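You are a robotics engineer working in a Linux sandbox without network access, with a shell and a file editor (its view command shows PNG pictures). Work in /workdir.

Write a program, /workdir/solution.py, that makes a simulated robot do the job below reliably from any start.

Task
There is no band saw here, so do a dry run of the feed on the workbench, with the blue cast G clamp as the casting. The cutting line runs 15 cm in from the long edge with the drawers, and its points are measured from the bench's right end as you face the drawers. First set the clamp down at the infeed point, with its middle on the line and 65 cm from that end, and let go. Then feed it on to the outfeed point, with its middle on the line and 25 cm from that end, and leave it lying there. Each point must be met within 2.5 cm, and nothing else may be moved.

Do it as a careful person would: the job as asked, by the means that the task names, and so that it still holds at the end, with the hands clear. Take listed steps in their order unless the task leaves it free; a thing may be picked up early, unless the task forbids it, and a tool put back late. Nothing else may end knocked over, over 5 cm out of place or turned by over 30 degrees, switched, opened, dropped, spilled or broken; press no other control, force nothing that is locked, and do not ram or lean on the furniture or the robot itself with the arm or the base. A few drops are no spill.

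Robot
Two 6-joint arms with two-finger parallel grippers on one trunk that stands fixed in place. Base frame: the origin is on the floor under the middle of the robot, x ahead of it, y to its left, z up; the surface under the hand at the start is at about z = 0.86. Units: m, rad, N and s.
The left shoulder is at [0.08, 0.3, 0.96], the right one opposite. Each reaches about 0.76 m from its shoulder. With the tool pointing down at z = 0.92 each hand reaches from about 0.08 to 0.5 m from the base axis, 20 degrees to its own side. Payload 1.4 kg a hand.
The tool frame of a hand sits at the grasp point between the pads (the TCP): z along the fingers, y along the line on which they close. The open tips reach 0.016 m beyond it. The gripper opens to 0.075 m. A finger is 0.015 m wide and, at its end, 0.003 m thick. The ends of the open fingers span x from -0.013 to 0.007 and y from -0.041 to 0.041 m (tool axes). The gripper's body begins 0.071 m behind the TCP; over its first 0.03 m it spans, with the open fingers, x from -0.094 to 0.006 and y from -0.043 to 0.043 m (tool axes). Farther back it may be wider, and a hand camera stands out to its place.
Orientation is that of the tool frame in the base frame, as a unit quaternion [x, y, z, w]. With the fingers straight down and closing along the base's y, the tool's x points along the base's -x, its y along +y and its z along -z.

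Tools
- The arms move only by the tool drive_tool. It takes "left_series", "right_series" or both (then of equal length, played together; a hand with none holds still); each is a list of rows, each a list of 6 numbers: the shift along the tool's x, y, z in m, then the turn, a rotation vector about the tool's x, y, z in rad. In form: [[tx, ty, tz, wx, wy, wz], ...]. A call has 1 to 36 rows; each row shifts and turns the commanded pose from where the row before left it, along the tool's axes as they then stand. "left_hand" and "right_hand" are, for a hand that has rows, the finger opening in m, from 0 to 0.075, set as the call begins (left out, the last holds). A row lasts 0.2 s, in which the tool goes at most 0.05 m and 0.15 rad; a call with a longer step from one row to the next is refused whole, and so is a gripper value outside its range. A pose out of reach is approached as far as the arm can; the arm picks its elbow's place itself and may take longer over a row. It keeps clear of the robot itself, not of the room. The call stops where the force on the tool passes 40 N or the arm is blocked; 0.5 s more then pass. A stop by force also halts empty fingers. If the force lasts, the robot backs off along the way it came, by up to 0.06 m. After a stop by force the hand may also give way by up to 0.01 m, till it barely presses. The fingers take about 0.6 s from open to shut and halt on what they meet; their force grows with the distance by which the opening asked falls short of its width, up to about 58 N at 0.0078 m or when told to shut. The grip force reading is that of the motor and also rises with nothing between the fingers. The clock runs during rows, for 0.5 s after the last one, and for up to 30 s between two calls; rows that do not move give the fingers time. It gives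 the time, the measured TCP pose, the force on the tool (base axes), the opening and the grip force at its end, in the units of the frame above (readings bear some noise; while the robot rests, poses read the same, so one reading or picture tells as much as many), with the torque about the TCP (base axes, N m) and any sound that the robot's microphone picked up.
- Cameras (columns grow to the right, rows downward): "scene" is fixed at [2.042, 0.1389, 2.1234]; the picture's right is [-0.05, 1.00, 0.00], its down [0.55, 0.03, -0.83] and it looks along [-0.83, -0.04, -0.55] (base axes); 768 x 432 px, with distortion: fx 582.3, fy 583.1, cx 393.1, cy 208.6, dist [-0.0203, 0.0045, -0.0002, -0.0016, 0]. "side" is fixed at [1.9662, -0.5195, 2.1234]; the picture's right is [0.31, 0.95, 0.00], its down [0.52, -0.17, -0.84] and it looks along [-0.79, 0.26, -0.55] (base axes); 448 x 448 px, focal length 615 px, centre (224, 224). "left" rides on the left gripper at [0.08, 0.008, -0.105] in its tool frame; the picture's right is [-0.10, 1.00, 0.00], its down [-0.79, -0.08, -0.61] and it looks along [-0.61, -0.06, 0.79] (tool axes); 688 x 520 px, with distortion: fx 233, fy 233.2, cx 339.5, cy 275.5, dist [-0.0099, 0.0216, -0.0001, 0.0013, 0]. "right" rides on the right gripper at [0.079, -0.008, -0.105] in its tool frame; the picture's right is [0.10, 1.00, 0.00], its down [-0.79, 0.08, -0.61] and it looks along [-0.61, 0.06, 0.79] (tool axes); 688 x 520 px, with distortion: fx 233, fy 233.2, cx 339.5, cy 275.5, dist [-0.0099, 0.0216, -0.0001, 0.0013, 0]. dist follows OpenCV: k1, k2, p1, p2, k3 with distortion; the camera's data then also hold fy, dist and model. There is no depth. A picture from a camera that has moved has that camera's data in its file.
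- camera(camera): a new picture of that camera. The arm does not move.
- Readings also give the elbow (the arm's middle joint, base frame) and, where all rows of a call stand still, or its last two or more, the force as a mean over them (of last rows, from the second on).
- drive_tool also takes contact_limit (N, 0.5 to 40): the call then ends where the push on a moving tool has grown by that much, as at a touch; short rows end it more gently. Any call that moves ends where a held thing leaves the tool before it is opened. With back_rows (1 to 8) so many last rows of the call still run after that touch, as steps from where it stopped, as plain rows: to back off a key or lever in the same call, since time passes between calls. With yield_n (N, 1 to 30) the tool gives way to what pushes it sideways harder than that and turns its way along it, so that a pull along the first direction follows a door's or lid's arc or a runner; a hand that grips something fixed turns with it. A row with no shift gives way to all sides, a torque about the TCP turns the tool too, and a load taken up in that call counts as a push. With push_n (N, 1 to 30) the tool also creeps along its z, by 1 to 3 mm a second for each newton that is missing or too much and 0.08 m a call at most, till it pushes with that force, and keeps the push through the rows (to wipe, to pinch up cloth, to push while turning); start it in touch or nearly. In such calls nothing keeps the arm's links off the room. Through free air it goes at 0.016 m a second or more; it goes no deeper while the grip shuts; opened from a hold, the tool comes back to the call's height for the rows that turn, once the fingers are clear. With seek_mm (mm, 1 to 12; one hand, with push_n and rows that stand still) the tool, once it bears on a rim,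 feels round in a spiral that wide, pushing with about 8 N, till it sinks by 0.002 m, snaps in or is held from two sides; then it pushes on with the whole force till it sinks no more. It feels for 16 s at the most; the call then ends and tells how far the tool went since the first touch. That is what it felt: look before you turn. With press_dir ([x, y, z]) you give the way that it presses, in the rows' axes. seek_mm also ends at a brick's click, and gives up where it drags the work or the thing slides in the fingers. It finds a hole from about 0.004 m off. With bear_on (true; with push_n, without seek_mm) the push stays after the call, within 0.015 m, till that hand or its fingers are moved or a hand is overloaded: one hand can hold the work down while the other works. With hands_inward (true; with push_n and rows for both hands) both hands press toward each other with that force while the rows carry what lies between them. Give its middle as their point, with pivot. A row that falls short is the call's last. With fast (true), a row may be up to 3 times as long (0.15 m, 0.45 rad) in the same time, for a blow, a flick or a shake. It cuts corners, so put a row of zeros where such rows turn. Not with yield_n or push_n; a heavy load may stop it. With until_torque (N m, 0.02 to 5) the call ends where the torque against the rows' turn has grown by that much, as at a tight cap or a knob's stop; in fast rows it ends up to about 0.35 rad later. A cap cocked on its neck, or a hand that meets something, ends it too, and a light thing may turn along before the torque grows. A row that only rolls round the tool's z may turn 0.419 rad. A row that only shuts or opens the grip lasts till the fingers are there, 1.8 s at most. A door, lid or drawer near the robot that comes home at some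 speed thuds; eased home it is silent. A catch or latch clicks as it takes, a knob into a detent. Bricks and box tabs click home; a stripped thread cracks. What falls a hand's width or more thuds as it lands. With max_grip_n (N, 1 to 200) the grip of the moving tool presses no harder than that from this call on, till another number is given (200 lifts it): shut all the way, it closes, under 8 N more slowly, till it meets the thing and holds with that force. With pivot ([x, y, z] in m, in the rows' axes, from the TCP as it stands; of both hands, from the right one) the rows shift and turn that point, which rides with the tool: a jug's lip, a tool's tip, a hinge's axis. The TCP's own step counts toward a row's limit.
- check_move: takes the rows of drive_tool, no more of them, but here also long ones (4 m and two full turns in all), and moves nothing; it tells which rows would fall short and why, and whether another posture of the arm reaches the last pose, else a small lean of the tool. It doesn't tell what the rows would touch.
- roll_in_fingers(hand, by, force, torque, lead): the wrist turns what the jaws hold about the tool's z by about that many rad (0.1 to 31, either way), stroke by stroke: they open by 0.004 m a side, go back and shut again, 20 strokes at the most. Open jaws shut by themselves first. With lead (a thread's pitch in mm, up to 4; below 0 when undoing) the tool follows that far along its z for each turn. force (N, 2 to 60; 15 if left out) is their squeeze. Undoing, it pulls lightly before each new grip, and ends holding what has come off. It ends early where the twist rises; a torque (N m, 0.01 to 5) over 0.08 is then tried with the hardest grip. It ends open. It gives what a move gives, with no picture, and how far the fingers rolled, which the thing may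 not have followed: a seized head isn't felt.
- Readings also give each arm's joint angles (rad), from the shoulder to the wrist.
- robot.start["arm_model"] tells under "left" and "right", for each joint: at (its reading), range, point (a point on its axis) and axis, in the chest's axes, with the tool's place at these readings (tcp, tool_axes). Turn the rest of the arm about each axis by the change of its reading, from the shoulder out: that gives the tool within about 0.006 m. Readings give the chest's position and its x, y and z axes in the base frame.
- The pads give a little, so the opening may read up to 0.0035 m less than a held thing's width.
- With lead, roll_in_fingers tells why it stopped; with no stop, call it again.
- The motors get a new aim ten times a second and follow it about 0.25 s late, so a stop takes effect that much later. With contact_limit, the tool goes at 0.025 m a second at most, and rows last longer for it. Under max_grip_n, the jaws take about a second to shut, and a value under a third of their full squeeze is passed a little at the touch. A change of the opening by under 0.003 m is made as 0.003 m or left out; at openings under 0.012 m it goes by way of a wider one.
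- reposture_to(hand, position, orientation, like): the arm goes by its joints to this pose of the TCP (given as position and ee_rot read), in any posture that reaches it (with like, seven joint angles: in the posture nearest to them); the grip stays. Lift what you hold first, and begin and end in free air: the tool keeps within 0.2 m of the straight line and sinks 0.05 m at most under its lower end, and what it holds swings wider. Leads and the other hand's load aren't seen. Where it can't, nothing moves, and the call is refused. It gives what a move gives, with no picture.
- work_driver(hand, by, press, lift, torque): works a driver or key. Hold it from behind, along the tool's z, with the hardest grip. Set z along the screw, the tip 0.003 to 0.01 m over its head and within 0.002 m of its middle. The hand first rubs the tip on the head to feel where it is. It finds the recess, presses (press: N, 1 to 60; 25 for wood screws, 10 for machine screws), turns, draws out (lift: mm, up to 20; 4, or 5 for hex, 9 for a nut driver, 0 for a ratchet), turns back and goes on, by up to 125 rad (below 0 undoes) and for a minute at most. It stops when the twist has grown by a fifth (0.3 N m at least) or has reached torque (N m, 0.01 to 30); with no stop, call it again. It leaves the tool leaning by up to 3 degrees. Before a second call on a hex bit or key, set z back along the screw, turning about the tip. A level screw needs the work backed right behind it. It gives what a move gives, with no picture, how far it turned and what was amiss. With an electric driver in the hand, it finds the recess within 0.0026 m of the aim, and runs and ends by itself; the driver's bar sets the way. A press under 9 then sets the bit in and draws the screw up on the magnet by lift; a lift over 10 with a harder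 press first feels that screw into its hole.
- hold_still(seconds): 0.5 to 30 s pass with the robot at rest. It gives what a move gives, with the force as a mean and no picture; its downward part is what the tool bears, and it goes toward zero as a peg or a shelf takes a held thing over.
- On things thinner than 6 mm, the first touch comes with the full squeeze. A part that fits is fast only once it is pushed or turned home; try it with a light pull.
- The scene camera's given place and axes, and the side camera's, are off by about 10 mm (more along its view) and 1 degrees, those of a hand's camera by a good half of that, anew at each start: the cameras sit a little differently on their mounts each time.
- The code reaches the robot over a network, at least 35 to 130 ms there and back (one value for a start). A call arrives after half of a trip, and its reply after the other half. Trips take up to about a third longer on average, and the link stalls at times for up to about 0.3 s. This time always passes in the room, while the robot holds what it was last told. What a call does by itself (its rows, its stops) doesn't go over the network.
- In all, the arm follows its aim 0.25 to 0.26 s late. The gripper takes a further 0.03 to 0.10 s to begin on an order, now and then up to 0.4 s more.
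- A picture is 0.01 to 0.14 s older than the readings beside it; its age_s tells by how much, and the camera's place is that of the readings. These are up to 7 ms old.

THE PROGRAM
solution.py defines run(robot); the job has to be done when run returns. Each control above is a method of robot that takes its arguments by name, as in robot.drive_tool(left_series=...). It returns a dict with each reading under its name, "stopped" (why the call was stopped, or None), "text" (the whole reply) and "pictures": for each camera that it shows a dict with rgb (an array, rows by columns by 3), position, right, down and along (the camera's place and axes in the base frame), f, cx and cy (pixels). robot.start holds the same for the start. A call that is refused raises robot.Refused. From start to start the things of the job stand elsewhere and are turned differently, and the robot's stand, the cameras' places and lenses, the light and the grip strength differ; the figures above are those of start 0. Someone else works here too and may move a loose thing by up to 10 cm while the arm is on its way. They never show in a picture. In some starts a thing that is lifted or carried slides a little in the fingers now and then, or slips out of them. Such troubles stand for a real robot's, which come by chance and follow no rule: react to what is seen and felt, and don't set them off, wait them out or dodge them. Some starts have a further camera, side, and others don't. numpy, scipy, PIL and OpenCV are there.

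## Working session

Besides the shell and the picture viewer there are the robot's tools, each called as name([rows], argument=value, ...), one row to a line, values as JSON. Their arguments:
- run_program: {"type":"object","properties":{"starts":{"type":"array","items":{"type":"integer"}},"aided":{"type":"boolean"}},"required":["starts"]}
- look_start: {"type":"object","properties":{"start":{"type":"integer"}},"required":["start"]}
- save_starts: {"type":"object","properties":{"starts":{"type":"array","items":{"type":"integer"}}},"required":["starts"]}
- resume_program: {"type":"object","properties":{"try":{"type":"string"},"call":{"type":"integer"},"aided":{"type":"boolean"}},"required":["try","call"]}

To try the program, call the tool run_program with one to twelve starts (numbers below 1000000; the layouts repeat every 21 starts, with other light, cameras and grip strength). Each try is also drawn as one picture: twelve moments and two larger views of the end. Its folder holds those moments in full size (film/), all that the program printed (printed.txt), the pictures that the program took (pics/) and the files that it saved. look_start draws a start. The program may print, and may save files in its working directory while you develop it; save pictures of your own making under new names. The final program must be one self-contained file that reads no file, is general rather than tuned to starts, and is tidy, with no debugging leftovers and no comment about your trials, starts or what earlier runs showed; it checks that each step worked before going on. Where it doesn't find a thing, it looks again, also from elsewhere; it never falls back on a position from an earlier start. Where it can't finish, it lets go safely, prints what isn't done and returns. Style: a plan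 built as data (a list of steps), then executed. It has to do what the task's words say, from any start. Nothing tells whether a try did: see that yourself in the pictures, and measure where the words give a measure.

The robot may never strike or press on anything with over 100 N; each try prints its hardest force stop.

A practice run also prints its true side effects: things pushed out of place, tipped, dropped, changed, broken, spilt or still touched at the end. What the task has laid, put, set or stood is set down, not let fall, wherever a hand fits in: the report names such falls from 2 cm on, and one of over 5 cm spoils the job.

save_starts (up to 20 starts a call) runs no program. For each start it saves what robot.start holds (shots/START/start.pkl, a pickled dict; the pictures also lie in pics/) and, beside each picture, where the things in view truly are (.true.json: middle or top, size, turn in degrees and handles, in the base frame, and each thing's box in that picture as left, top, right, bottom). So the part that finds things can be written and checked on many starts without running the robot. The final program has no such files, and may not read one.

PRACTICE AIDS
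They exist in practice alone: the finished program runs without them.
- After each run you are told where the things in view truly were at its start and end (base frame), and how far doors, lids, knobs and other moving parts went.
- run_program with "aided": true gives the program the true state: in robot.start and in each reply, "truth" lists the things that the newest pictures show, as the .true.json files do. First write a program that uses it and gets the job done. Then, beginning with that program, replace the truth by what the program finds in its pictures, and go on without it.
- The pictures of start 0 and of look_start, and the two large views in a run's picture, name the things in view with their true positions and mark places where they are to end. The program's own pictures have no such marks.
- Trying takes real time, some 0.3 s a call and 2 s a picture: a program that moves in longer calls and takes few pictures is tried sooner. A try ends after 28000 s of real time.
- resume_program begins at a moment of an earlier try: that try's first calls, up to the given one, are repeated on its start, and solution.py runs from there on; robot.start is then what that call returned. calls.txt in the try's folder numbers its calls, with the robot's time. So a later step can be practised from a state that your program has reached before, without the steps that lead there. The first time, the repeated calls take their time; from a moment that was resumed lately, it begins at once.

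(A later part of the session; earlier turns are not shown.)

```bash
cd /workdir && ls runs && for d in runs/009_*; do echo == $d; ls $d; cat $d/out.txt | cut -c1-200; done
```

```text
003_start1
004_start0
005_start0
006_start1
006_start7
007_start42
007_start44
007_start47
007_start48
007_start50
007_start52
007_start53
007_start54
007_start57
007_start59
008_start63
008_start64
008_start71
008_start74
008_start81
009_start85
009_start86
009_start95
== runs/009_start85
calls.txt
film
film.png
log.pkl
out.txt
pics
printed.txt
solution.py
l 4 aim [0.397 0.299 0.965] err [-1.  1. -5.] F [3.9, 0.0, -0.8] w 0.075 t 1.6 
r 4 aim [ 0.396 -0.3    0.965] err [-1.  1. -5.] F [-2.7, -0.2, -3.7] w 0.075 t 3.0 
r 8 aim [ 0.28 -0.52  1.  ] err [-1.  2. -2.] F [5.4, -3.3, 2.8] w 0.075 t 7.3 
l 20 aim [0.378 0.    1.09 ] err [ 2.  1. -4.] F [3.1, -7.7, 3.6] w 0.0 t 12.2 
REG left [185, 191, 296, 177, 67, 0] 32.8 29.9 [-59. -76.  -5.] [-1.  -0.6  0.8] True
LOC [0.005] [0.213 0.435 0.012] -0.3 bench [ 0.415 -0.373  0.86 ] 0.4 #1 TRUE [0.624, 0.059, 0.873] 0.0 tilt 0
LEG ('left', -1, 30, 20) 2100 [0.15  0.65  0.014]
l 10 aim [0.598 0.078 0.944] err [-2. -1.  5.] F [-8.6, 3.9, -2.5] w 0.0421 t 19.7 
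SEE [0.004] [-0. -5. -4.] [ 1.2  5.2 -0.3] #2 TRUE [0.624, 0.059, 0.873] 0.0 tilt 0
l 3 aim [0.599 0.076 0.909] err [ 1. -0.  7.] F [3.9, -0.7, 3.3] w 0.0421 t 21.1 
SEE [0.007] [ 1. -2. -1.] [ 0.8  4.7 -0.4] #3 TRUE [0.624, 0.059, 0.873] 0.0 tilt 0
l 3 aim [0.598 0.073 0.876] err [2. 1. 9.] F [0.1, 0.3, 1.9] w 0.0421 t 23.2 
SEE [0.026, 0.025, 0.226, 0.026] [ 0. -2. -0.] [ 0.8  4.5 -0.3] #4 TRUE [0.624, 0.059, 0.873] 0.0 tilt 0
l 1 aim [0.596 0.069 0.874] err [ 2.  2. 10.] F [0.2, 1.2, 2.2] w 0.0421 t 24.7 
MISS [-0. -1. -1.]
l 1 aim [0.598 0.067 0.87 ] err [1. 3. 9.] F [-6.9, 3.3, -0.2] w 0.0221 t 26.1 
l 2 aim [0.598 0.067 0.87 ] err [ 3.  2. 10.] F [-4.1, 3.2, -0.6] w 0.0103 t 27.3 
l 4 aim [0.601 0.068 0.925] err [-19.   8. -29.] F [-13.7, 5.0, -7.3] w 0.0103 t 28.7 
l 4 aim [0.538 0.068 0.925] err [-16.  11. -30.] F [11.6, -3.6, -3.9] w 0.0103 t 30.1 
l 12 aim [0.536 0.283 0.925] err [-19.   5. -28.] F [-2.0, -0.8, -5.4] w 0.0103 t 33.2 
l 2 aim [0.536 0.283 0.88 ] err [-6.  2.  1.] F [0.2, -0.2, 0.8] w 0.0103 t 35.6 
HELD [0.073, 0.038, 0.05, 0.037] [ 5. -2.  1.] #5 TRUE [0.554, 0.276, 0.874] 6.0 tilt 3
l 1 aim [0.541 0.281 0.88 ] err [-9.  3. -1.] F [-6.2, 0.1, -0.6] w 0.0103 t 37.2 
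l 1 aim [0.532 0.283 0.88 ] err [-0.  1.  0.] F [6.6, 0.7, 2.0] w 0.0103 t 38.3 
l 2 aim [0.532 0.283 0.88 ] err [4. 2. 2.] F [0.1, 0.1, -0.1] w 0.0424 t 40.3 
l 5 aim [0.532 0.283 0.943] err [-2.  1. -8.] F [-1.2, 0.5, -2.8] w 0.0424 t 41.9 
l 10 aim [0.437 0.077 1.09 ] err [ 1. -2. -6.] F [2.7, -1.6, 0.4] w 0.0 t 44.6 
REG left [166, 235, 352, 243, 162, 9] 49.2 32.7 [-1.  6.  5.] [-0.8 -0.1  0.8] True
LOC [inf, 0.005] [0.144 0.658 0.013] 4.9 bench [ 0.416 -0.379  0.86 ] 0.4 #6 TRUE [0.555, 0.275, 0.873] 6.0 tilt 0
LEG ('left', -1, 25, 15) 4575 [0.15  0.383 0.014]
l 10 aim [0.529 0.29  0.943] err [-3.  1.  4.] F [-9.5, -1.2, -2.4] w 0.0421 t 53.7 
SEE [0.0] [ 0. -5. -6.] [0.6 5.6 5.4] #7 TRUE [0.555, 0.275, 0.873] 6.0 tilt 0
l 3 aim [0.532 0.285 0.908] err [3. 4. 9.] F [-4.6, 0.6, 0.5] w 0.0421 t 55.1 
l 1 aim [0.526 0.282 0.902] err [ 1.  3. -1.] F [4.0, 1.3, 1.0] w 0.0421 t 55.9 
SEE [0.005] [ 1. -4.  1.] [0.6 5.6 5.1] #8 TRUE [0.555, 0.275, 0.873] 6.0 tilt 0
l 2 aim [0.529 0.279 0.883] err [1. 1. 9.] F [1.1, 1.5, 2.3] w 0.0421 t 57.5 
SEE [0.008] [ 1. -0. -1.] [0.7 5.3 5.1] #9 TRUE [0.555, 0.275, 0.873] 6.0 tilt 0
l 1 aim [0.529 0.281 0.872] err [ 1. -0.  8.] F [0.7, 0.4, 1.8] w 0.0421 t 58.7 
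MISS [0. 1. 1.]
l 1 aim [0.53  0.28  0.869] err [1. 1. 9.] F [0.2, 0.7, 1.6] w 0.0222 t 60.0 
l 2 aim [0.53  0.28  0.869] err [2. 1. 9.] F [-5.1, -0.4, 0.9] w 0.0106 t 61.3 
l 1 aim [0.538 0.281 0.878] err [-5. -0.  1.] F [-6.6, -0.9, -2.5] w 0.0105 t 62.1 
l 16 aim [0.541 0.008 0.878] err [2. 8. 2.] F [-8.1, 6.3, -1.1] w 0.0103 t 65.9 
HELD [0.016] [-4. -9. -3.] #10 TRUE [0.567, 0.01, 0.874] 4.0 tilt 1
l 1 aim [ 0.537 -0.001  0.878] err [4. 9. 2.] F [-6.6, 6.6, -1.6] w 0.0103 t 66.9 
l 1 aim [0.541 0.008 0.881] err [2. 3. 0.] F [-3.4, 0.7, -0.9] w 0.0103 t 68.0 
l 2 aim [0.541 0.008 0.881] err [ 3. -0.  3.] F [-3.0, 1.2, -0.7] w 0.0424 t 69.2 
l 5 aim [0.541 0.008 0.942] err [0. 0. 6.] F [5.8, -3.5, 2.5] w 0.0424 t 70.9 
l 9 aim [0.438 0.071 1.09 ] err [ 1.  0. -1.] F [4.3, -3.6, 4.2] w 0.0 t 73.4 
REG left [170, 249, 359, 244, 166, 16] 49.9 33.4 [ 0. -0.  5.] [-0.8 -0.1  0.8] True
LOC [inf, 0.0] [0.154 0.383 0.013] 4.8 bench [ 0.416 -0.379  0.86 ] 0.4 #11 TRUE [0.565, 0.002, 0.873] 5.0 tilt 0
LEG ('right', 1, 25, 20) 1825 [0.15  0.25  0.014]
l 17 aim [0.28 0.48 1.  ] err [ 1.  1. -0.] F [3.6, 0.8, 2.8] w 0.0 t 79.7 
r 17 aim [ 0.541 -0.001  0.945] err [-0. -0.  5.] F [-10.4, -6.9, -3.3] w 0.042 t 83.8 
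SEE [0.006] [ 2. -8. -5.] [-0.9  6.7  5.5] #12 TRUE [0.565, 0.002, 0.873] 5.0 tilt 0
r 4 aim [ 0.542 -0.01   0.91 ] err [ 1.  1. -0.] F [7.6, 5.2, 1.1] w 0.042 t 85.4 
r 1 aim [ 0.541 -0.011  0.915] err [ 1.  2. -6.] F [3.7, 2.6, 0.1] w 0.042 t 86.2 
SEE [0.014] [ 1.  1. -0.] [-0.3  5.9  5.7] #13 TRUE [0.565, 0.002, 0.873] 5.0 tilt 0
r 3 aim [ 0.542 -0.011  0.89 ] err [-1.  1. -1.] F [9.1, 5.1, 1.6] w 0.042 t 88.0 
SEE [0.011] [ 0.  1. -0.] [-0.2  5.8  5.5] #14 TRUE [0.565, 0.002, 0.873] 5.0 tilt 0
r 1 aim [ 0.544 -0.009  0.885] err [-2. -1.  4.] F [-2.5, -1.1, 1.3] w 0.042 t 89.1 
MISS [ 1.  2. -5.]
r 1 aim [ 0.546 -0.006  0.88 ] err [-0. -0.  5.] F [-5.6, -3.3, -0.2] w 0.0221 t 90.4 
r 2 aim [ 0.546 -0.006  0.88 ] err [-1.  0.  5.] F [-2.7, -1.6, 0.6] w 0.0103 t 91.6 
r 1 aim [ 0.541 -0.006  0.885] err [3. 1. 0.] F [5.8, 2.4, 1.5] w 0.0103 t 92.5 
r 8 aim [ 0.542 -0.137  0.885] err [ 5. 10. -1.] F [9.3, 3.8, -0.4] w 0.0103 t 94.7 
HELD [0.011] [ -8. -11.   2.] #15 TRUE [0.57, -0.12, 0.874] -3.0 tilt 1
r 2 aim [ 0.533 -0.149  0.885] err [ 4.  8. -1.] F [5.7, 3.7, 0.4] w 0.0103 t 95.9 
r 1 aim [ 0.538 -0.141  0.884] err [-1.  2. -0.] F [-4.5, -1.5, -2.0] w 0.0103 t 96.9 
r 2 aim [ 0.538 -0.141  0.884] err [-1.  2. -0.] F [-0.1, 0.3, -0.5] w 0.0424 t 98.5 
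r 5 aim [ 0.538 -0.141  0.945] err [ 0. -1. -9.] F [3.0, 1.0, -1.9] w 0.0424 t 100.1 
r 10 aim [ 0.434 -0.079  1.08 ] err [ 1.  0. -6.] F [2.5, 2.8, -0.8] w 0.0 t 102.8 
REG right [134, 149, 439, 242, 101, 138] 47.6 30.5 [-5.  7.  4.] [ 2.  -1.4 -1.1] True
LOC [inf, 0.0] [0.149 0.246 0.013] -3.3 bench [ 0.42  -0.386  0.86 ] 0.4 #16 TRUE [0.56, -0.135, 0.873] -4.0 tilt 0
r 16 aim [ 0.28 -0.52  1.  ] err [ 2. -2.  1.] F [5.1, -3.2, 3.0] w 0.0 t 107.6 
== runs/009_start86
calls.txt
film
film.png
log.pkl
out.txt
pics
printed.txt
solution.py
l 4 aim [0.397 0.302 0.967] err [-2.  0. -6.] F [-0.5, 1.0, -2.7] w 0.075 t 1.5 
r 4 aim [ 0.399 -0.303  0.965] err [-3. -1. -7.] F [-0.5, -0.5, -2.1] w 0.075 t 2.9 
r 8 aim [ 0.28 -0.52  1.  ] err [0. 0. 1.] F [4.1, -2.2, 2.4] w 0.075 t 7.2 
l 20 aim [ 0.383 -0.     1.09 ] err [-2.  1. -9.] F [-1.3, 3.7, -3.6] w 0.0 t 11.8 
REG left [184, 274, 257, 184, 68, 2] 42.6 33.2 [-57. -27.  -3.] [-1.4 -1.5  0.6] True
LOC [inf, 0.003] [0.108 0.371 0.013] 0.4 bench [ 0.414 -0.423  0.86 ] -0.2 #1 TRUE [0.518, -0.058, 0.873] 0.0 tilt 0
LEG ('right', 1, 30, 15) 2100 [0.15  0.422 0.014]
l 17 aim [0.28 0.48 1.  ] err [ 2.  0. -0.] F [2.1, 0.4, 2.0] w 0.0 t 20.8 
r 15 aim [ 0.498 -0.057  0.943] err [-1. -1.  2.] F [2.7, 0.7, 1.0] w 0.042 t 24.4 
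SEE [0.001] [-3.  5.  9.] [ 3.2  3.7 -1.6] #2 TRUE [0.518, -0.058, 0.873] 0.0 tilt 0
r 2 aim [ 0.497 -0.05   0.922] err [ 2. -1.  7.] F [2.1, 0.7, 3.0] w 0.042 t 25.5 
r 1 aim [ 0.493 -0.05   0.917] err [ 2. -1.  3.] F [3.2, 0.4, 1.6] w 0.042 t 26.3 
SEE [0.005] [-1. -0. -0.] [ 3.4  3.2 -1.6] #3 TRUE [0.518, -0.058, 0.873] 0.0 tilt 0
r 3 aim [ 0.492 -0.05   0.89 ] err [2. 1. 7.] F [0.6, -0.8, 2.5] w 0.042 t 28.1 
SEE [0.006] [-1. -1. -1.] [ 3.4  2.5 -1.7] #4 TRUE [0.518, -0.058, 0.873] 0.0 tilt 0
r 1 aim [ 0.491 -0.052  0.885] err [0. 1. 6.] F [2.0, 0.1, 3.0] w 0.042 t 29.0 
MISS [ 1. -0.  1.]
r 1 aim [ 0.492 -0.051  0.882] err [ 0. -1.  6.] F [-2.7, -1.8, 1.0] w 0.0219 t 30.2 
r 2 aim [ 0.492 -0.051  0.882] err [2. 0. 7.] F [-2.5, -1.4, 1.6] w 0.0105 t 31.4 
r 3 aim [ 0.494 -0.05   0.934] err [-15.  -9. -24.] F [-7.1, -3.7, -7.8] w 0.0105 t 32.5 
r 3 aim [ 0.536 -0.051  0.934] err [-15.  -6. -22.] F [-13.2, -4.6, -7.7] w 0.0105 t 33.7 
r 3 aim [0.536 0.001 0.926] err [-13.  -7. -22.] F [-12.4, -7.0, -6.6] w 0.0105 t 34.8 
r 2 aim [0.536 0.001 0.881] err [ 1. -0.  9.] F [7.1, 3.7, 5.9] w 0.0105 t 37.2 
HELD [0.003] [-0.  1. -9.] #5 TRUE [0.56, -0.008, 0.874] -4.0 tilt 1
r 1 aim [0.537 0.    0.891] err [-1. -0.  0.] F [-10.1, -6.4, -3.8] w 0.0105 t 38.3 
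r 2 aim [0.537 0.    0.891] err [-0. -0.  2.] F [-4.9, -2.3, -2.0] w 0.0423 t 39.4 
r 4 aim [0.537 0.    0.943] err [-0. -1.  4.] F [-3.9, -2.8, -1.5] w 0.0423 t 40.8 
r 10 aim [ 0.435 -0.123  1.08 ] err [ 0.  1. -4.] F [4.5, 3.9, 3.7] w 0.0 t 43.3 
REG right [137, 92, 393, 276, 102, 48] 45.9 25.7 [ 10.  -7. -11.] [-3.3  2.   0.9] True
LOC [0.004] [0.15  0.415 0.013] -5.4 bench [ 0.404 -0.416  0.86 ] -0.2 #6 TRUE [0.56, -0.008, 0.873] -4.0 tilt 0
LEG ('left', -1, 25, 15) 1300 [0.15  0.65  0.014]
r 16 aim [ 0.28 -0.52  1.  ] err [ 2. -1. -0.] F [4.7, -3.1, 1.8] w 0.0 t 48.9 
l 16 aim [0.531 0.014 0.943] err [-4.  5.  3.] F [-10.9, 6.4, -3.9] w 0.0423 t 52.6 
SEE [0.006] [ 7. -6. -7.] [ 0.7  6.5 -5.2] #7 TRUE [0.56, -0.008, 0.873] -4.0 tilt 0
l 4 aim [0.542 0.004 0.908] err [-2.  3.  5.] F [-7.2, 4.2, -0.5] w 0.0423 t 54.1 
SEE [0.011] [ 0. -2.  1.] [ 0.6  6.4 -5.4] #8 TRUE [0.56, -0.008, 0.873] -4.0 tilt 0
l 3 aim [0.54  0.003 0.877] err [2. 1. 7.] F [1.4, 0.3, 2.1] w 0.0423 t 56.0 
SEE [0.016] [ 1. -0.  0.] [ 0.8  5.7 -5.1] #9 TRUE [0.56, -0.008, 0.873] -4.0 tilt 0
l 1 aim [0.537 0.005 0.875] err [ 4. -1.  7.] F [5.4, -2.6, 2.6] w 0.0423 t 56.9 
MISS [-3.  2. -0.]
l 1 aim [0.538 0.003 0.871] err [2. 1. 8.] F [1.8, 0.0, 3.2] w 0.0222 t 58.1 
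l 2 aim [0.538 0.003 0.871] err [2. 1. 8.] F [2.0, 1.4, 2.0] w 0.0105 t 59.3 
l 3 aim [0.54  0.003 0.924] err [-15.  10. -25.] F [-12.1, 7.4, -7.7] w 0.0105 t 60.4 
l 1 aim [0.541 0.003 0.924] err [-14.  10. -23.] F [-8.2, 3.6, -5.5] w 0.0105 t 61.2 
l 13 aim [0.54  0.237 0.924] err [   0. -160.   -6.] F [0.6, -0.9, -0.3] w 0.0 t 63.0 stopped in row 5 (left hand): the held thing left the tool; the commanded pose is now the measured one
l 1 aim [0.541 0.077 0.918] err [0. 0. 0.] F [1.2, 0.3, -0.4] w 0.0 t 63.8 
l 2 aim [0.541 0.077 0.918] err [-0. -0.  0.] F [-1.2, 0.3, 0.4] w 0.0423 t 64.9 
l 2 aim [0.541 0.077 0.945] err [0. 0. 2.] F [-7.7, 2.7, -2.6] w 0.0423 t 65.8 
l 9 aim [0.43  0.034 1.09 ] err [ 1.  1. -2.] F [0.0, 1.7, -1.7] w 0.0 t 68.2 
REG left [163, 170, 342, 237, 82, 5] 41.6 32.3 [-12.  -4.  -5.] [-1.  -2.2  0.9] True
LOC [inf, 0.002] [0.138 0.436 0.012] -3.4 bench [ 0.416 -0.412  0.86 ] -0.2 #10 TRUE [0.548, 0.017, 0.873] -4.0 tilt 0
LEG ('left', -1, 25, 15) 1300 [0.15  0.65  0.014]
l 9 aim [0.531 0.039 0.943] err [-4.  1.  4.] F [-9.3, 4.7, -2.6] w 0.0423 t 72.6 
SEE [0.006] [-3. -6. -7.] [ 0.7  6.7 -5.3] #11 TRUE [0.548, 0.017, 0.873] -4.0 tilt 0
l 3 aim [0.531 0.034 0.908] err [-1.  1.  8.] F [0.5, -0.7, 2.6] w 0.0423 t 73.9 
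l 1 aim [0.528 0.034 0.903] err [-0.  1.  5.] F [3.7, -0.7, 1.8] w 0.0423 t 74.7 
SEE [0.009] [-0. -4.  0.] [ 0.6  6.5 -5.4] #12 TRUE [0.548, 0.017, 0.873] -4.0 tilt 0
l 3 aim [0.527 0.03  0.876] err [1. 2. 9.] F [0.0, 0.2, 1.8] w 0.0423 t 76.4 
SEE [0.022, 0.022, 0.205, 0.022] [ 0. -1.  0.] [ 0.6  5.4 -5.3] #13 TRUE [0.548, 0.017, 0.873] -4.0 tilt 0
l 1 aim [0.526 0.028 0.872] err [ 3.  2. 10.] F [5.0, -1.8, 4.5] w 0.0426 t 77.8 
MISS [-1. -0. -1.]
l 1 aim [0.527 0.026 0.868] err [ 1.  2. 10.] F [-1.0, 1.4, 2.7] w 0.0225 t 79.0 
l 2 aim [0.527 0.026 0.868] err [ 2.  2. 10.] F [-1.9, 0.4, 2.2] w 0.0105 t 80.4 
l 4 aim [0.528 0.028 0.924] err [-15.  10. -20.] F [-10.2, 5.3, -6.5] w 0.0105 t 81.8 
l 1 aim [0.54  0.028 0.924] err [-17.   7. -22.] F [-8.4, 3.6, -5.7] w 0.0105 t 82.5 
l 12 aim [0.54  0.241 0.924] err [-16.   4. -27.] F [-4.8, 0.0, -7.0] w 0.0105 t 85.5 
l 2 aim [0.54  0.241 0.879] err [-9.  2.  0.] F [5.2, -0.4, 4.9] w 0.0105 t 87.8 
HELD [0.022, 0.022, 0.024, 0.023] [ 8. -4.  0.] #14 TRUE [0.552, 0.233, 0.874] 2.0 tilt 3
l 1 aim [0.548 0.237 0.879] err [-13.   4.  -0.] F [-8.8, 1.1, -0.2] w 0.0105 t 89.2 
l 1 aim [0.536 0.241 0.878] err [-1.  1. -0.] F [5.6, -0.5, 1.8] w 0.0105 t 90.3 
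l 2 aim [0.536 0.241 0.878] err [5. 1. 2.] F [0.5, 0.3, -0.1] w 0.0423 t 92.3 
l 5 aim [0.536 0.241 0.943] err [-2.  1. -9.] F [-2.3, 0.0, -2.7] w 0.0426 t 93.9 
l 9 aim [0.442 0.038 1.09 ] err [-1. -1. -5.] F [-0.8, 3.3, -3.3] w 0.0 t 96.3 
REG left [165, 210, 344, 237, 119, 9] 41.6 28.4 [ 1. 14.  6.] [-1.  -1.2  0.7] True
LOC [0.002] [0.145 0.663 0.014] 1.3 bench [ 0.415 -0.425  0.86 ] -0.2 #15 TRUE [0.556, 0.233, 0.873] 2.0 tilt 0
LEG ('left', -1, 0, 10) 300 [0.15  0.65  0.014]
l 9 aim [0.539 0.245 0.941] err [-0.  1.  5.] F [0.5, -1.3, -0.1] w 0.0423 t 99.7 
SEE [0.001] [-6. -2. -4.] [1.6 7.  1.1] #16 TRUE [0.556, 0.233, 0.873] 2.0 tilt 0
l 3 aim [0.533 0.242 0.908] err [ 0.  2. -3.] F [7.8, -0.6, 2.5] w 0.0423 t 101.0 
l 1 aim [0.532 0.241 0.915] err [-1.  4. -8.] F [-3.1, 1.6, -3.1] w 0.0423 t 101.8 
SEE [0.0] [ 1. -2. -1.] [1.4 7.7 1.2] #17 TRUE [0.556, 0.233, 0.873] 2.0 tilt 0
l 3 aim [0.535 0.237 0.89 ] err [2. 3. 8.] F [1.4, 1.0, 2.1] w 0.0423 t 103.5 
SEE [0.001] [ 0. -0. -0.] [1.4 7.8 1.1] #18 TRUE [0.556, 0.233, 0.873] 2.0 tilt 0
l 2 aim [0.532 0.238 0.874] err [2. 2. 6.] F [1.5, -0.2, 0.8] w 0.0423 t 104.8 
MISS [0. 1. 1.]
l 1 aim [0.533 0.238 0.871] err [2. 2. 7.] F [-0.2, 1.1, 1.6] w 0.0222 t 105.6 
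l 2 aim [0.533 0.238 0.871] err [2. 2. 7.] F [1.7, -0.1, 1.3] w 0.0105 t 106.7 
l 3 aim [0.535 0.239 0.923] err [-11.   1. -13.] F [-8.0, 2.4, -7.3] w 0.0105 t 107.9 
l 1 aim [0.539 0.239 0.923] err [-12.   0. -14.] F [-10.0, 2.0, -7.0] w 0.0105 t 108.7 
l 1 aim [0.54  0.226 0.923] err [-12.   3. -15.] F [-8.1, 2.7, -6.6] w 0.0105 t 109.4 
l 2 aim [0.54  0.226 0.878] err [-5.  1.  1.] F [8.4, -2.3, 4.5] w 0.0105 t 111.8 
HELD [0.003] [4. 0. 0.] #19 TRUE [0.556, 0.219, 0.874] 1.0 tilt 1
l 1 aim [0.535 0.227 0.879] err [-0.  0. -0.] F [10.3, -2.8, 1.5] w 0.0105 t 112.7 
l 2 aim [0.535 0.227 0.879] err [-0.  0. -0.] F [-0.1, -0.2, -0.3] w 0.0423 t 114.7 
l 5 aim [0.535 0.227 0.945] err [-0.  0. -6.] F [-2.2, 0.4, -3.4] w 0.0423 t 116.2 
l 9 aim [0.441 0.025 1.09 ] err [ 2. -1. -4.] F [3.0, -2.4, 1.1] w 0.0 t 118.6 
REG left [170, 208, 345, 237, 108, 9] 42.5 29.9 [0. 1. 6.] [-1.  -1.   0.7] True
LOC [0.003] [0.144 0.651 0.014] -0.3 bench [ 0.415 -0.426  0.86 ] -0.2 #20 TRUE [0.555, 0.219, 0.873] 1.0 tilt 0
LEG ('left', -1, 30, 15) inf [0.15  0.425 0.014]
l 10 aim [0.536 0.238 0.943] err [-1. -1.  4.] F [-1.6, -1.4, 0.2] w 0.0414 t 128.0 
SEE [0.009] [-4. -6. -7.] [ 0.6  6.4 -0.7] #21 TRUE [0.555, 0.219, 0.873] 1.0 tilt 0
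l 4 aim [0.532 0.234 0.906] err [1. 1. 7.] F [0.0, 0.4, 2.3] w 0.0414 t 129.5 
l 1 aim [0.53  0.233 0.904] err [2. 2. 6.] F [3.5, 0.7, 0.9] w 0.0414 t 130.2 
SEE [0.014] [ 1. -3. -0.] [ 0.6  6.5 -0.6] #22 TRUE [0.555, 0.219, 0.873] 1.0 tilt 0
l 3 aim [0.531 0.229 0.875] err [2. 2. 8.] F [0.7, 0.0, 2.6] w 0.0414 t 132.1 
SEE [0.023, 0.023, 0.094, 0.024] [ 1.  0. -0.] [ 0.6  6.3 -0.2] #23 TRUE [0.555, 0.219, 0.873] 1.0 tilt 0
MISS [-0. -1. -2.]
l 1 aim [0.532 0.227 0.871] err [1. 1. 6.] F [0.3, 0.7, 1.7] w 0.0216 t 134.0 
l 2 aim [0.532 0.227 0.871] err [2. 0. 6.] F [0.9, 0.4, 1.8] w 0.0105 t 135.1 
l 1 aim [0.54  0.227 0.877] err [-4.  0.  1.] F [-7.8, 0.7, -1.1] w 0.0105 t 135.9 
l 13 aim [0.539 0.001 0.877] err [3. 8. 2.] F [-11.2, 6.9, -1.4] w 0.0105 t 139.0 
HELD [0.028, 0.037, 0.04, 0.037] [-5. -8. -1.] #24 TRUE [0.565, 0.001, 0.874] 5.0 tilt 1
l 1 aim [ 0.533 -0.006  0.877] err [5. 9. 2.] F [2.2, 0.6, 1.6] w 0.0102 t 140.4 
l 1 aim [0.538 0.003 0.88 ] err [ 2.  3. -0.] F [-4.4, 2.2, -0.6] w 0.0105 t 141.4 
l 2 aim [0.538 0.003 0.88 ] err [5. 1. 2.] F [-3.1, 0.9, -2.0] w 0.0423 t 142.6 
l 5 aim [0.538 0.003 0.943] err [ 2.  3. -3.] F [-10.3, 6.4, -3.7] w 0.0423 t 144.2 
l 10 aim [0.441 0.024 1.09 ] err [ 3. -2. -3.] F [0.9, -1.0, -1.4] w 0.0 t 146.8 
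REG left [167, 199, 337, 242, 104, 3] 42.3 28.9 [-0. -0.  5.] [-1.  -1.1  0.7] True
LOC [0.0] [0.151 0.425 0.013] 5.2 bench [ 0.415 -0.426  0.86 ] -0.2 #25 TRUE [0.561, -0.006, 0.873] 5.0 tilt 0
LEG ('right', 1, 30, 15) 1575 [0.15  0.25  0.014]
l 17 aim [0.28 0.48 1.  ] err [ 3.  2. -1.] F [3.0, 1.3, 1.1] w 0.0 t 152.7 
r 17 aim [ 0.543 -0.008  0.943] err [-5.  0. -1.] F [3.6, 1.4, 0.7] w 0.042 t 156.8 
SEE [0.001] [-4.  7. 10.] [2.9 3.3 3.8] #26 TRUE [0.561, -0.006, 0.873] 5.0 tilt 0
r 2 aim [ 0.543 -0.002  0.926] err [-2. -0.  1.] F [4.8, 1.4, 3.3] w 0.042 t 157.9 
r 1 aim [ 0.54  -0.001  0.924] err [-3. -0. -8.] F [4.8, 3.2, 0.2] w 0.042 t 158.7 
SEE [0.002] [-1. -0.  1.] [3.1 3.5 4. ] #27 TRUE [0.561, -0.006, 0.873] 5.0 tilt 0
r 2 aim [ 0.54  -0.001  0.903] err [ -4.  -0. -11.] F [12.0, 5.1, 1.6] w 0.042 t 160.2 
SEE [0.003] [-1. -1.  0.] [3.2 3.2 3.8] #28 TRUE [0.561, -0.006, 0.873] 5.0 tilt 0
r 1 aim [ 0.54  -0.002  0.906] err [ -3.   0. -13.] F [1.0, 0.3, -0.8] w 0.042 t 161.1 
MISS [-0. -0.  3.]
r 1 aim [ 0.541 -0.     0.903] err [ -5.  -2. -10.] F [-1.7, -2.0, -2.0] w 0.0219 t 162.3 
r 2 aim [ 0.541 -0.     0.903] err [-5. -1. -9.] F [1.0, -0.1, 0.0] w 0.0102 t 163.5 
r 1 aim [ 0.535 -0.001  0.894] err [ 1.  0. -0.] F [9.2, 3.2, 3.6] w 0.0102 t 164.2 
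r 10 aim [ 0.534 -0.174  0.884] err [ 7. 14.  7.] F [6.3, 2.1, 3.5] w 0.0102 t 166.8 
HELD [0.008] [ -8. -14.  -6.] #29 TRUE [0.564, -0.159, 0.873] -1.0 tilt 0
r 2 aim [ 0.526 -0.188  0.884] err [ 9. 12.  7.] F [5.2, 3.7, 0.8] w 0.0102 t 167.9 
r 1 aim [ 0.536 -0.176  0.89 ] err [-1.  3.  0.] F [-8.5, -0.9, 0.5] w 0.0102 t 169.1 
r 2 aim [ 0.536 -0.176  0.89 ] err [-2.  2.  0.] F [-3.4, -1.5, -0.1] w 0.0423 t 170.3 
r 4 aim [ 0.536 -0.176  0.945] err [ -3.   2. -12.] F [-3.2, 0.1, -2.6] w 0.0423 t 171.6 
r 10 aim [ 0.436 -0.126  1.08 ] err [-2.  2. -8.] F [3.7, 4.6, 2.3] w 0.0 t 174.2 
REG right [136, 94, 419, 272, 91, 39] 43.1 24.5 [ 11. -11. -12.] [-3.3  2.   0.9] True
LOC [inf, 0.002] [0.147 0.25  0.012] -1.4 bench [ 0.404 -0.415  0.86 ] -0.2 #30 TRUE [0.558, -0.175, 0.873] -2.0 tilt 0
r 16 aim [ 0.28 -0.52  1.  ] err [ 4. -1. -3.] F [1.0, -0.2, -1.4] w 0.0 t 178.9 
== runs/009_start95
calls.txt
film
film.png
log.pkl
out.txt
pics
printed.txt
solution.py
l 4 aim [0.399 0.301 0.966] err [-1.  0. -7.] F [0.2, -1.1, -2.2] w 0.075 t 1.5 
r 4 aim [ 0.398 -0.297  0.965] err [-1. -0. -6.] F [-2.7, 0.4, -3.9] w 0.075 t 2.9 
r 8 aim [ 0.28 -0.52  1.  ] err [ 1. -0. -2.] F [4.3, -3.0, 3.0] w 0.075 t 7.4 
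l 20 aim [0.384 0.    1.09 ] err [ 1.  1. -7.] F [1.3, -3.0, 1.1] w 0.0 t 12.0 
REG left [180, 266, 364, 249, 110, 15] 49.3 33.9 [ 3.  2. -6.] [0.9 1.7 5.7] True
LOC [0.004] [0.229 0.363 0.013] 0.4 bench [ 0.356 -0.452  0.86 ] -0.0 #1 TRUE [0.59, -0.07, 0.873] 0.0 tilt 0
LEG ('right', 1, 20, 15) 3600 [0.15  0.452 0.014]
l 17 aim [0.28 0.48 1.  ] err [ 1.  1. -2.] F [2.7, 0.9, 2.5] w 0.0 t 20.3 
r 15 aim [ 0.56  -0.091  0.943] err [1. 2. 4.] F [8.6, 3.2, 4.4] w 0.042 t 24.1 
SEE [0.33, 0.006] [ 2. 16.  1.] [-0.   6.8 -4.4] #2 TRUE [0.59, -0.07, 0.873] 0.0 tilt 0
r 3 aim [ 0.561 -0.076  0.916] err [-1. -1.  2.] F [-5.4, -3.6, -0.6] w 0.042 t 25.5 
r 1 aim [ 0.563 -0.073  0.917] err [-1. -1.  5.] F [-3.6, -1.1, -0.1] w 0.042 t 26.6 
SEE [0.014] [-0.  2. -1.] [ 0.8  7.2 -4.4] #3 TRUE [0.59, -0.07, 0.873] 0.0 tilt 0
r 3 aim [ 0.562 -0.071  0.884] err [1. 1. 7.] F [2.0, -0.6, 1.9] w 0.042 t 28.6 
SEE [0.012] [ 1.  1. -1.] [ 0.9  6.2 -4.6] #4 TRUE [0.59, -0.07, 0.873] 0.0 tilt 0
r 1 aim [ 0.562 -0.072  0.88 ] err [0. 0. 4.] F [2.6, 0.4, 1.0] w 0.042 t 29.5 
MISS [1. 0. 3.]
r 1 aim [ 0.563 -0.071  0.877] err [ 0. -1.  6.] F [0.9, 0.0, 1.3] w 0.0221 t 30.8 
r 2 aim [ 0.563 -0.071  0.877] err [1. 0. 6.] F [-0.9, -1.6, 0.9] w 0.0105 t 32.0 
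r 3 aim [ 0.564 -0.071  0.928] err [-11.  -5. -20.] F [4.2, 1.6, -3.2] w 0.0105 t 33.2 
r 5 aim [ 0.485 -0.071  0.928] err [-15.  -7. -27.] F [11.0, 4.4, -3.5] w 0.0105 t 34.8 
r 5 aim [0.485 0.018 0.928] err [-12.  -5. -19.] F [-11.0, -9.5, -8.0] w 0.0105 t 36.4 
r 2 aim [0.485 0.018 0.883] err [-5. -3.  4.] F [7.4, 6.9, 3.5] w 0.0105 t 38.8 
HELD [0.007] [ 5.  4. -2.] #5 TRUE [0.505, 0.016, 0.874] -4.0 tilt 4
r 1 aim [0.49  0.022 0.883] err [-8. -5.  4.] F [-12.4, -7.8, 0.4] w 0.0105 t 39.7 
r 1 aim [0.482 0.017 0.886] err [-1.  1.  0.] F [5.9, 5.5, 1.8] w 0.0105 t 40.7 
r 2 aim [0.482 0.017 0.886] err [ 1.  1. -0.] F [4.6, 3.0, 1.9] w 0.0416 t 41.9 
r 4 aim [0.482 0.017 0.946] err [-1. -1. -6.] F [-1.4, -1.9, -2.4] w 0.0416 t 43.2 
r 10 aim [ 0.376 -0.152  1.08 ] err [ 1.  2. -1.] F [3.2, 5.4, 4.3] w 0.0 t 46.0 
REG right [157, 178, 378, 253, 123, 74] 46.0 25.6 [ -3. -17.  -1.] [-1.8  2.2  3.7] True
LOC [0.005] [0.145 0.451 0.014] -4.9 bench [ 0.36  -0.435  0.86 ] -0.0 #6 TRUE [0.506, 0.017, 0.873] -4.0 tilt 0
LEG ('left', -1, 15, 10) 525 [0.15  0.65  0.014]
r 16 aim [ 0.28 -0.52  1.  ] err [-0.  1.  1.] F [0.3, 0.8, 0.4] w 0.0 t 51.0 
l 15 aim [0.482 0.028 0.942] err [0. 2. 2.] F [-5.2, 4.0, -1.8] w 0.0418 t 54.6 
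SEE [0.001] [  9. -17.  11.] [-0.4  2.3 -9.7] #7 TRUE [0.506, 0.017, 0.873] -4.0 tilt 0
l 3 aim [0.492 0.012 0.922] err [2. 2. 3.] F [2.3, -1.7, 2.5] w 0.0418 t 55.9 
SEE [0.006] [-1. -1. -1.] [ -0.8   2.2 -10.3] #8 TRUE [0.506, 0.017, 0.873] -4.0 tilt 0
l 3 aim [0.49 0.01 0.89] err [-0.  3. -4.] F [8.8, -5.5, 3.7] w 0.0418 t 57.9 
SEE [0.001] [-3.  1. -0.] [ -1.4   1.7 -10. ] #9 TRUE [0.506, 0.017, 0.873] -4.0 tilt 0
l 1 aim [0.488 0.009 0.896] err [-1.  3. -9.] F [0.3, -0.2, -2.7] w 0.0418 t 58.9 
MISS [1. 0. 5.]
l 1 aim [0.489 0.009 0.894] err [-0.  3. -5.] F [6.2, -4.0, 0.4] w 0.0218 t 59.9 
l 2 aim [0.489 0.009 0.894] err [-1.  3. -5.] F [-3.0, 3.2, 0.4] w 0.0105 t 61.0 
l 3 aim [0.488 0.011 0.934] err [ -6.   5. -16.] F [-7.7, 5.3, -7.4] w 0.0105 t 62.3 
l 1 aim [0.493 0.011 0.934] err [ -8.   4. -17.] F [-8.5, 5.4, -6.5] w 0.0105 t 63.0 
l 11 aim [0.492 0.208 0.924] err [-11.   1. -21.] F [8.8, -2.3, -4.3] w 0.0105 t 65.8 
l 2 aim [0.492 0.208 0.879] err [-8.  1.  7.] F [4.5, -1.4, 7.2] w 0.0105 t 68.2 
HELD [0.004] [ 7. -1. -7.] #10 TRUE [0.499, 0.207, 0.874] 3.0 tilt 2
l 1 aim [0.499 0.207 0.879] err [-13.   1.   7.] F [-8.1, 0.8, 2.0] w 0.0105 t 69.1 
l 1 aim [0.504 0.207 0.879] err [-11.   1.   7.] F [-8.2, 0.0, 2.5] w 0.0105 t 69.9 
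l 1 aim [0.493 0.208 0.886] err [-1. -0.  1.] F [5.7, -2.1, 3.0] w 0.0105 t 71.0 
l 2 aim [0.493 0.208 0.886] err [-1. -0. -1.] F [4.0, -0.3, 0.9] w 0.0416 t 72.2 
l 4 aim [0.493 0.208 0.946] err [-1. -0. -8.] F [-2.6, 0.4, -3.7] w 0.0416 t 73.5 
l 9 aim [0.385 0.015 1.09 ] err [ 3. -3. -5.] F [1.0, 0.5, -0.5] w 0.0 t 75.9 
REG left [176, 258, 351, 259, 115, 14] 50.7 31.2 [ 3. 16. -6.] [0.8 1.8 5.7] True
LOC [0.007] [0.147 0.64  0.014] 1.1 bench [ 0.356 -0.451  0.86 ] -0.0 #11 TRUE [0.508, 0.206, 0.873] 3.0 tilt 0
LEG ('left', -1, 20, 10) 5700 [0.15  0.451 0.014]
l 10 aim [0.48  0.2   0.942] err [ 3. -1.  6.] F [1.5, -1.3, 3.5] w 0.0416 t 84.1 
SEE [0.004] [18.  7. 10.] [ 0.5  0.6 -3. ] #12 TRUE [0.508, 0.206, 0.873] 3.0 tilt 0
l 3 aim [0.496 0.209 0.916] err [-4. -0.  1.] F [-3.7, -0.4, -0.2] w 0.0416 t 85.4 
l 1 aim [0.503 0.209 0.921] err [-1. -1.  2.] F [-5.0, 0.0, -0.9] w 0.0416 t 86.2 
SEE [0.005] [-3.  3. -2.] [ 0.   0.8 -3.6] #13 TRUE [0.508, 0.206, 0.873] 3.0 tilt 0
l 3 aim [0.497 0.212 0.888] err [-0. -2.  4.] F [3.6, -0.8, 1.9] w 0.0416 t 88.3 
SEE [0.047, 0.048, 0.237, 0.048] [-3. -0.  0.] [-0.   0.2 -3.6] #14 TRUE [0.508, 0.206, 0.873] 3.0 tilt 0
l 1 aim [0.493 0.213 0.885] err [-1. -1. -0.] F [0.7, -1.3, 1.4] w 0.0416 t 89.7 
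MISS [ 0. -0.  5.]
l 1 aim [0.494 0.212 0.883] err [-0. -1.  1.] F [2.7, -0.9, 3.8] w 0.0216 t 91.0 
l 2 aim [0.494 0.212 0.883] err [-1. -2.  1.] F [3.6, -1.3, 1.3] w 0.0107 t 92.2 
l 1 aim [0.495 0.21  0.884] err [-3. -0. -0.] F [-1.8, -0.1, -0.2] w 0.0107 t 93.0 
l 11 aim [0.496 0.022 0.876] err [2. 6. 9.] F [-3.3, 5.0, 1.4] w 0.0107 t 96.0 
HELD [0.038, 0.038, 0.038, 0.038] [ -2.  -6. -10.] #15 TRUE [0.517, 0.033, 0.874] 5.0 tilt 1
l 1 aim [0.493 0.015 0.876] err [2. 7. 9.] F [-4.4, 4.1, 1.4] w 0.0107 t 97.4 
l 1 aim [0.495 0.022 0.886] err [0. 2. 1.] F [-6.0, 3.6, -1.0] w 0.0107 t 98.5 
l 2 aim [0.495 0.022 0.886] err [4. 1. 2.] F [-4.1, 2.0, -0.7] w 0.0416 t 99.7 
l 4 aim [0.495 0.022 0.943] err [1. 3. 4.] F [-4.8, 3.8, -0.8] w 0.0418 t 101.0 
l 9 aim [ 0.382 -0.001  1.09 ] err [ 1.  1. -3.] F [2.5, -4.4, 3.4] w 0.0 t 103.4 
REG left [179, 263, 347, 251, 104, 18] 47.9 29.9 [ 0.  0. -6.] [0.8 1.7 5.8] True
LOC [0.015] [0.152 0.462 0.014] 5.1 bench [ 0.356 -0.452  0.86 ] -0.0 #16 TRUE [0.514, 0.028, 0.873] 4.0 tilt 0
LEG ('right', 1, 20, 10) 700 [0.15  0.25  0.014]
l 17 aim [0.28 0.48 1.  ] err [ 2.  0. -1.] F [3.1, 2.8, 2.5] w 0.0 t 108.8 
r 17 aim [0.485 0.006 0.942] err [1. 1. 5.] F [-9.6, -7.2, -3.6] w 0.0424 t 112.8 
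SEE [0.001] [ 4. 14.  1.] [-0.   6.   0.1] #17 TRUE [0.514, 0.028, 0.873] 4.0 tilt 0
r 3 aim [0.488 0.021 0.913] err [ 0. -1.  4.] F [-2.9, -2.4, 0.4] w 0.0424 t 114.2 
SEE [0.003] [-1.  3.  0.] [-0.2  6.4  0.1] #18 TRUE [0.514, 0.028, 0.873] 4.0 tilt 0
r 3 aim [0.487 0.025 0.884] err [1. 0. 8.] F [0.9, 0.7, 1.2] w 0.0424 t 116.1 
SEE [0.004] [ 1.  1. -0.] [ 0.2  6.6 -0.3] #19 TRUE [0.514, 0.028, 0.873] 4.0 tilt 0
r 1 aim [0.487 0.025 0.88 ] err [1. 1. 6.] F [-6.2, -6.0, -0.3] w 0.0424 t 117.0 
MISS [ 0. -1.  2.]
r 1 aim [0.488 0.026 0.877] err [1. 0. 7.] F [-1.1, -0.6, 1.4] w 0.0214 t 118.3 
r 2 aim [0.488 0.026 0.877] err [1. 1. 7.] F [-0.8, -1.0, 1.3] w 0.0105 t 119.5 
r 1 aim [0.486 0.026 0.884] err [2. 0. 1.] F [-4.2, -3.8, -2.6] w 0.0105 t 120.3 
r 12 aim [ 0.486 -0.183  0.883] err [ 4.  8. -1.] F [6.7, 2.7, -0.4] w 0.0105 t 123.2 
HELD [0.008] [-5. -9.  1.] #20 TRUE [0.514, -0.17, 0.873] -1.0 tilt 0
r 1 aim [ 0.482 -0.192  0.883] err [ 3.  8. -1.] F [5.9, 2.3, -1.3] w 0.0105 t 124.2 
r 1 aim [ 0.485 -0.184  0.882] err [-1.  2. -0.] F [-5.0, -1.2, -2.3] w 0.0105 t 125.1 
r 2 aim [ 0.485 -0.184  0.882] err [-1.  2. -0.] F [-4.7, -0.6, -1.6] w 0.0424 t 126.3 
r 5 aim [ 0.485 -0.184  0.945] err [-2.  1. -7.] F [0.2, -0.6, -3.3] w 0.0424 t 127.9 
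r 10 aim [ 0.376 -0.152  1.08 ] err [ 2.  4. -1.] F [2.4, 4.3, 2.6] w 0.0 t 130.4 
REG right [157, 180, 390, 258, 125, 67] 48.1 27.8 [ -4. -17.  -1.] [-1.8  2.2  3.8] True
LOC [inf, 0.0] [0.149 0.253 0.013] -1.4 bench [ 0.36  -0.435  0.86 ] -0.0 #21 TRUE [0.509, -0.179, 0.873] -1.0 tilt 0
r 16 aim [ 0.28 -0.52  1.  ] err [-0.  1. -0.] F [-3.3, 4.7, -4.1] w 0.0 t 135.2 
```

```bash
cd /workdir && sed -n 300,450p prog.py
```

```text
    arc = np.c_[np.sin(bend), np.cos(bend)]
    normals = np.r_[[arc[0]] * 5, arc, [arc[-1]] * 9, arc[::-1] * (1, -1), [-arc[0]] * 5]
    near, far = (0.0105, 0.0095), (0.0105, -0.058)
    path = 0.028 * normals + np.r_[np.linspace((SCREW[0], near[1]), near, 6), [near] * 5, np.linspace(near, far, 11),
                                   [far] * 5, np.linspace(far, (-0.0195, far[1]), 6)]
    section = [*itertools.product((-0.011, 0.011), (-0.0045, 0.0045)), (0, -0.013), (0, 0.013)]
    parts = [np.array([[(*(point + out * normal), up) for out, up in section] for point, normal in zip(path, normals)])]
    for radius, ends in ((0.0125, (0.027, 0.0495)), (0.0113, (-0.083, -0.073))):
        parts.append(np.array([[(SCREW[0] + radius * np.cos(t), y, radius * np.sin(t)) for t in np.arange(16) * np.pi / 8]
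                               for y in np.linspace(*ends, 3)]))
    return parts


CLAMP_PARTS = clamp_parts()
CLAMP_POINTS = np.concatenate([part.reshape(-1, 3) for part in CLAMP_PARTS])


def silhouette(view):
    """The clamp's blue parts in a view that is told in the clamp's frame."""
    mask = np.zeros_like(view.hidden)
    for part in CLAMP_PARTS:
        for pair in zip(part, part[1:]):
            view.hull(mask, np.array(pair))
    return mask


def depth_in(mask):
    return cv2.distanceTransform(mask.astype(np.uint8), cv2.DIST_L2, 5)


def paint(view, near):
    """+1 where a view shows blue paint, -1 where it shows wood, else 0. The wood near a point sets the white."""
    red, _, blue = cv2.split(cv2.GaussianBlur(view.rgb, (0, 0), 0.8))
    span = np.linspace(-0.15, 0.15, 40)
    grid = level_grid(span, span) + near
    ratios = view.sample((blue + 5) / (red + 5), grid)[view.sees(grid)]
    if ratios.size:
        blue *= 0.66 / np.percentile(ratios, 25)
    tint = (blue - red) / (blue + red + 40)
    return ((tint > 0.13).astype(np.float32) - (tint < -0.05)) * (1 - view.hidden)


def best_match(colours, shape):
    """How well a shape matches the paint at best, and at which column and row."""
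    halo = cv2.dilate(shape, np.ones((11, 11))) - cv2.dilate(shape, np.ones((3, 3)))
    pattern = shape / max(shape.sum(), 1) - 0.5 * halo / max(halo.sum(), 1)
    _, score, _, place = cv2.minMaxLoc(cv2.matchTemplate(colours, pattern.astype(np.float32), cv2.TM_CCORR))
    return score, np.array(place)


def search_clamp(view, colours, plane, reach):
    """The rough pose of the clamp, if its middle lies in a plane and within reach of its origin."""
    cell, half = 0.003, 36
    grid = level_grid(*(np.arange(-r - half * cell, r + half * cell, cell) for r in reach))
    view = view.inside(plane)
    above = view.sample(colours, grid) * view.sees(grid)
    overhead = View({"rgb": np.zeros((2 * half + 1, 2 * half + 1, 3)), "position": (0, 0, 3), "right": (0, 1, 0),
                     "down": (1, 0, 0), "along": (0, 0, -1), "f": 3 / cell, "cx": half, "cy": half})
    matches = []
    for yaw in np.radians(np.arange(-180, 180, 6)):
        score, (j, i) = best_match(above, silhouette(overhead.inside(Pose((0, 0, 0), about_z(yaw)))))
        matches.append((score, Pose(grid[i + half, j + half], about_z(yaw))))
    return plane * max(matches, key=lambda match: match[0])[1]


def fit_clamp(view, colours, guess, doubt):
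    """Lay the clamp's outline on that of the paint. Returns how badly it fits, and the pose."""
    field = cv2.GaussianBlur(depth_in(colours < 0) - depth_in(colours > 0), (0, 0), 1)

    def local(change):
        return view.inside(guess.moved(change[:3], change[3:]))

    def misses(view, points):
        blur = 1 + 0.0007 * view.focus[0] / np.linalg.norm(points - view.camera.position, axis=1)
        return np.arcsinh(view.sample(field, points) / blur)

    slack = 40
    _, place = best_match(np.pad(colours, slack), silhouette(view.inside(guess)))
    depth = (view.camera.inverse() * guess).position[2]
    change = np.r_[view.camera.rotation[:, :2] @ (place - slack) * depth / view.focus[0], 0, 0, 0]
    for _ in range(5):
        now = local(change)
        rim = CLAMP_POINTS[now.sees(CLAMP_POINTS) & (now.sample(depth_in(silhouette(now)), CLAMP_POINTS) < 1.3)]
        change = least_squares(lambda c: np.r_[c / doubt, 0.8 * misses(local(c), rim)], change,
                               x_scale=[0.001] * 3 + [0.01] * 3, max_nfev=15).x

    shape = silhouette(local(change))
    inside = (depth_in(shape) > 1.5) & (view.hidden == 0)
    _, patches = cv2.connectedComponents((colours > 0).astype(np.uint8))
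    stray = (colours > 0) & np.isin(patches, patches[inside]) & (depth_in(shape == 0) > 2.5)
    painted = np.sum(colours[inside] > 0)
    DBG['last']=rim,painted/max(inside.sum(),1) #DBG
    if len(rim) < 40 or painted <= inside.sum() / 2:
        return np.inf, guess
    return (stray.sum() + np.sum(colours[inside] < 0)) / painted, guess.moved(change[:3], change[3:])


def find_clamp(view, guess, reach, doubt):
    """The clamp's pose in a view, or None. It is sought at the guess first, then round about."""
    colours = paint(view, guess.position)
    planes = (Pose(guess.position, turn(tilt * doubt[3] * view.camera.rotation[:, 0])) for tilt in (0, 1.5, -1.5))
    fits = []
    for start in itertools.chain([guess], (search_clamp(view, colours, plane, reach) for plane in planes)):
        fits.append(fit_clamp(view, colours, start, np.array(doubt)))
        DBG.setdefault('all',{})[len(fits)-1]=DBG['last'] #DBG
        if fits[-1][0] < 0.02:
            break
    misfit, pose = min(fits, key=lambda fit: fit[0])
    DBG['shares']=[round(float(f[0]),3) for f in fits]; DBG['pose']=pose; DBG['colours']=colours; DBG['rim'],DBG['painted']=DBG['all'][int(np.argmin(DBG['shares']))] #DBG
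    return pose if misfit < 0.05 else None


# ---------------------------------------------------------------- moving

class Arm:
    """One arm: its kinematics, its camera, its last readings and the pose that it was last told."""

    def __init__(self, robot, side):
        self.robot, self.side = robot, side
        model, chest = robot.start["arm_model"][side], np.array(robot.start["chest position"])
        free = [i for i, (low, high) in enumerate(model["range"]) if high > low]
        self.home, self.range, points, axes = (np.array(model[key])[free] for key in ("at", "range", "point", "axis"))
        self.points, self.axes = points + chest, unit(axes)
        self.tool = Pose(model["tcp"] + chest, Rotation.from_matrix(np.transpose(model["tool_axes"])).as_matrix())
        self.note(robot.start)
        self.aim = self.pose
        self.mount = mount_error(View(robot.start["pictures"][side]).inside(self.pose), self.opening)

    def note(self, reply):
        self.pose = Pose(reply[self.side + "_position"], Rotation.from_quat(reply[self.side + "_ee_rot"]).as_matrix())
        self.opening = reply[self.side + "_grip_width"]

    def look(self):
        view = View(self.robot.camera(camera=self.side)["pictures"][self.side])
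        view.camera = view.camera.moved(self.pose.rotation @ self.mount)
        view.hidden = gripper_mask(view.inside(self.pose), self.opening)
        return view

    def forward(self, angles):
        """The tool's pose at these joint angles, and its Jacobian."""
        link, points, axes = Pose((0, 0, 0)), [], []
        for point, axis, angle in zip(self.points, self.axes, angles - self.home):
            points.append(link.position + link.rotation @ point)
            axes.append(link.rotation @ axis)
            rotation = link.rotation @ turn(axis * angle)
            link = Pose(points[-1] - rotation @ point, rotation)
        pose = link * self.tool
        return pose, np.c_[np.cross(axes, pose.position - points), 0.2 * np.array(axes)].T

    def solve(self, pose, margin=0.08):
        """Joint angles for a pose, this far inside their ranges, or None."""
```

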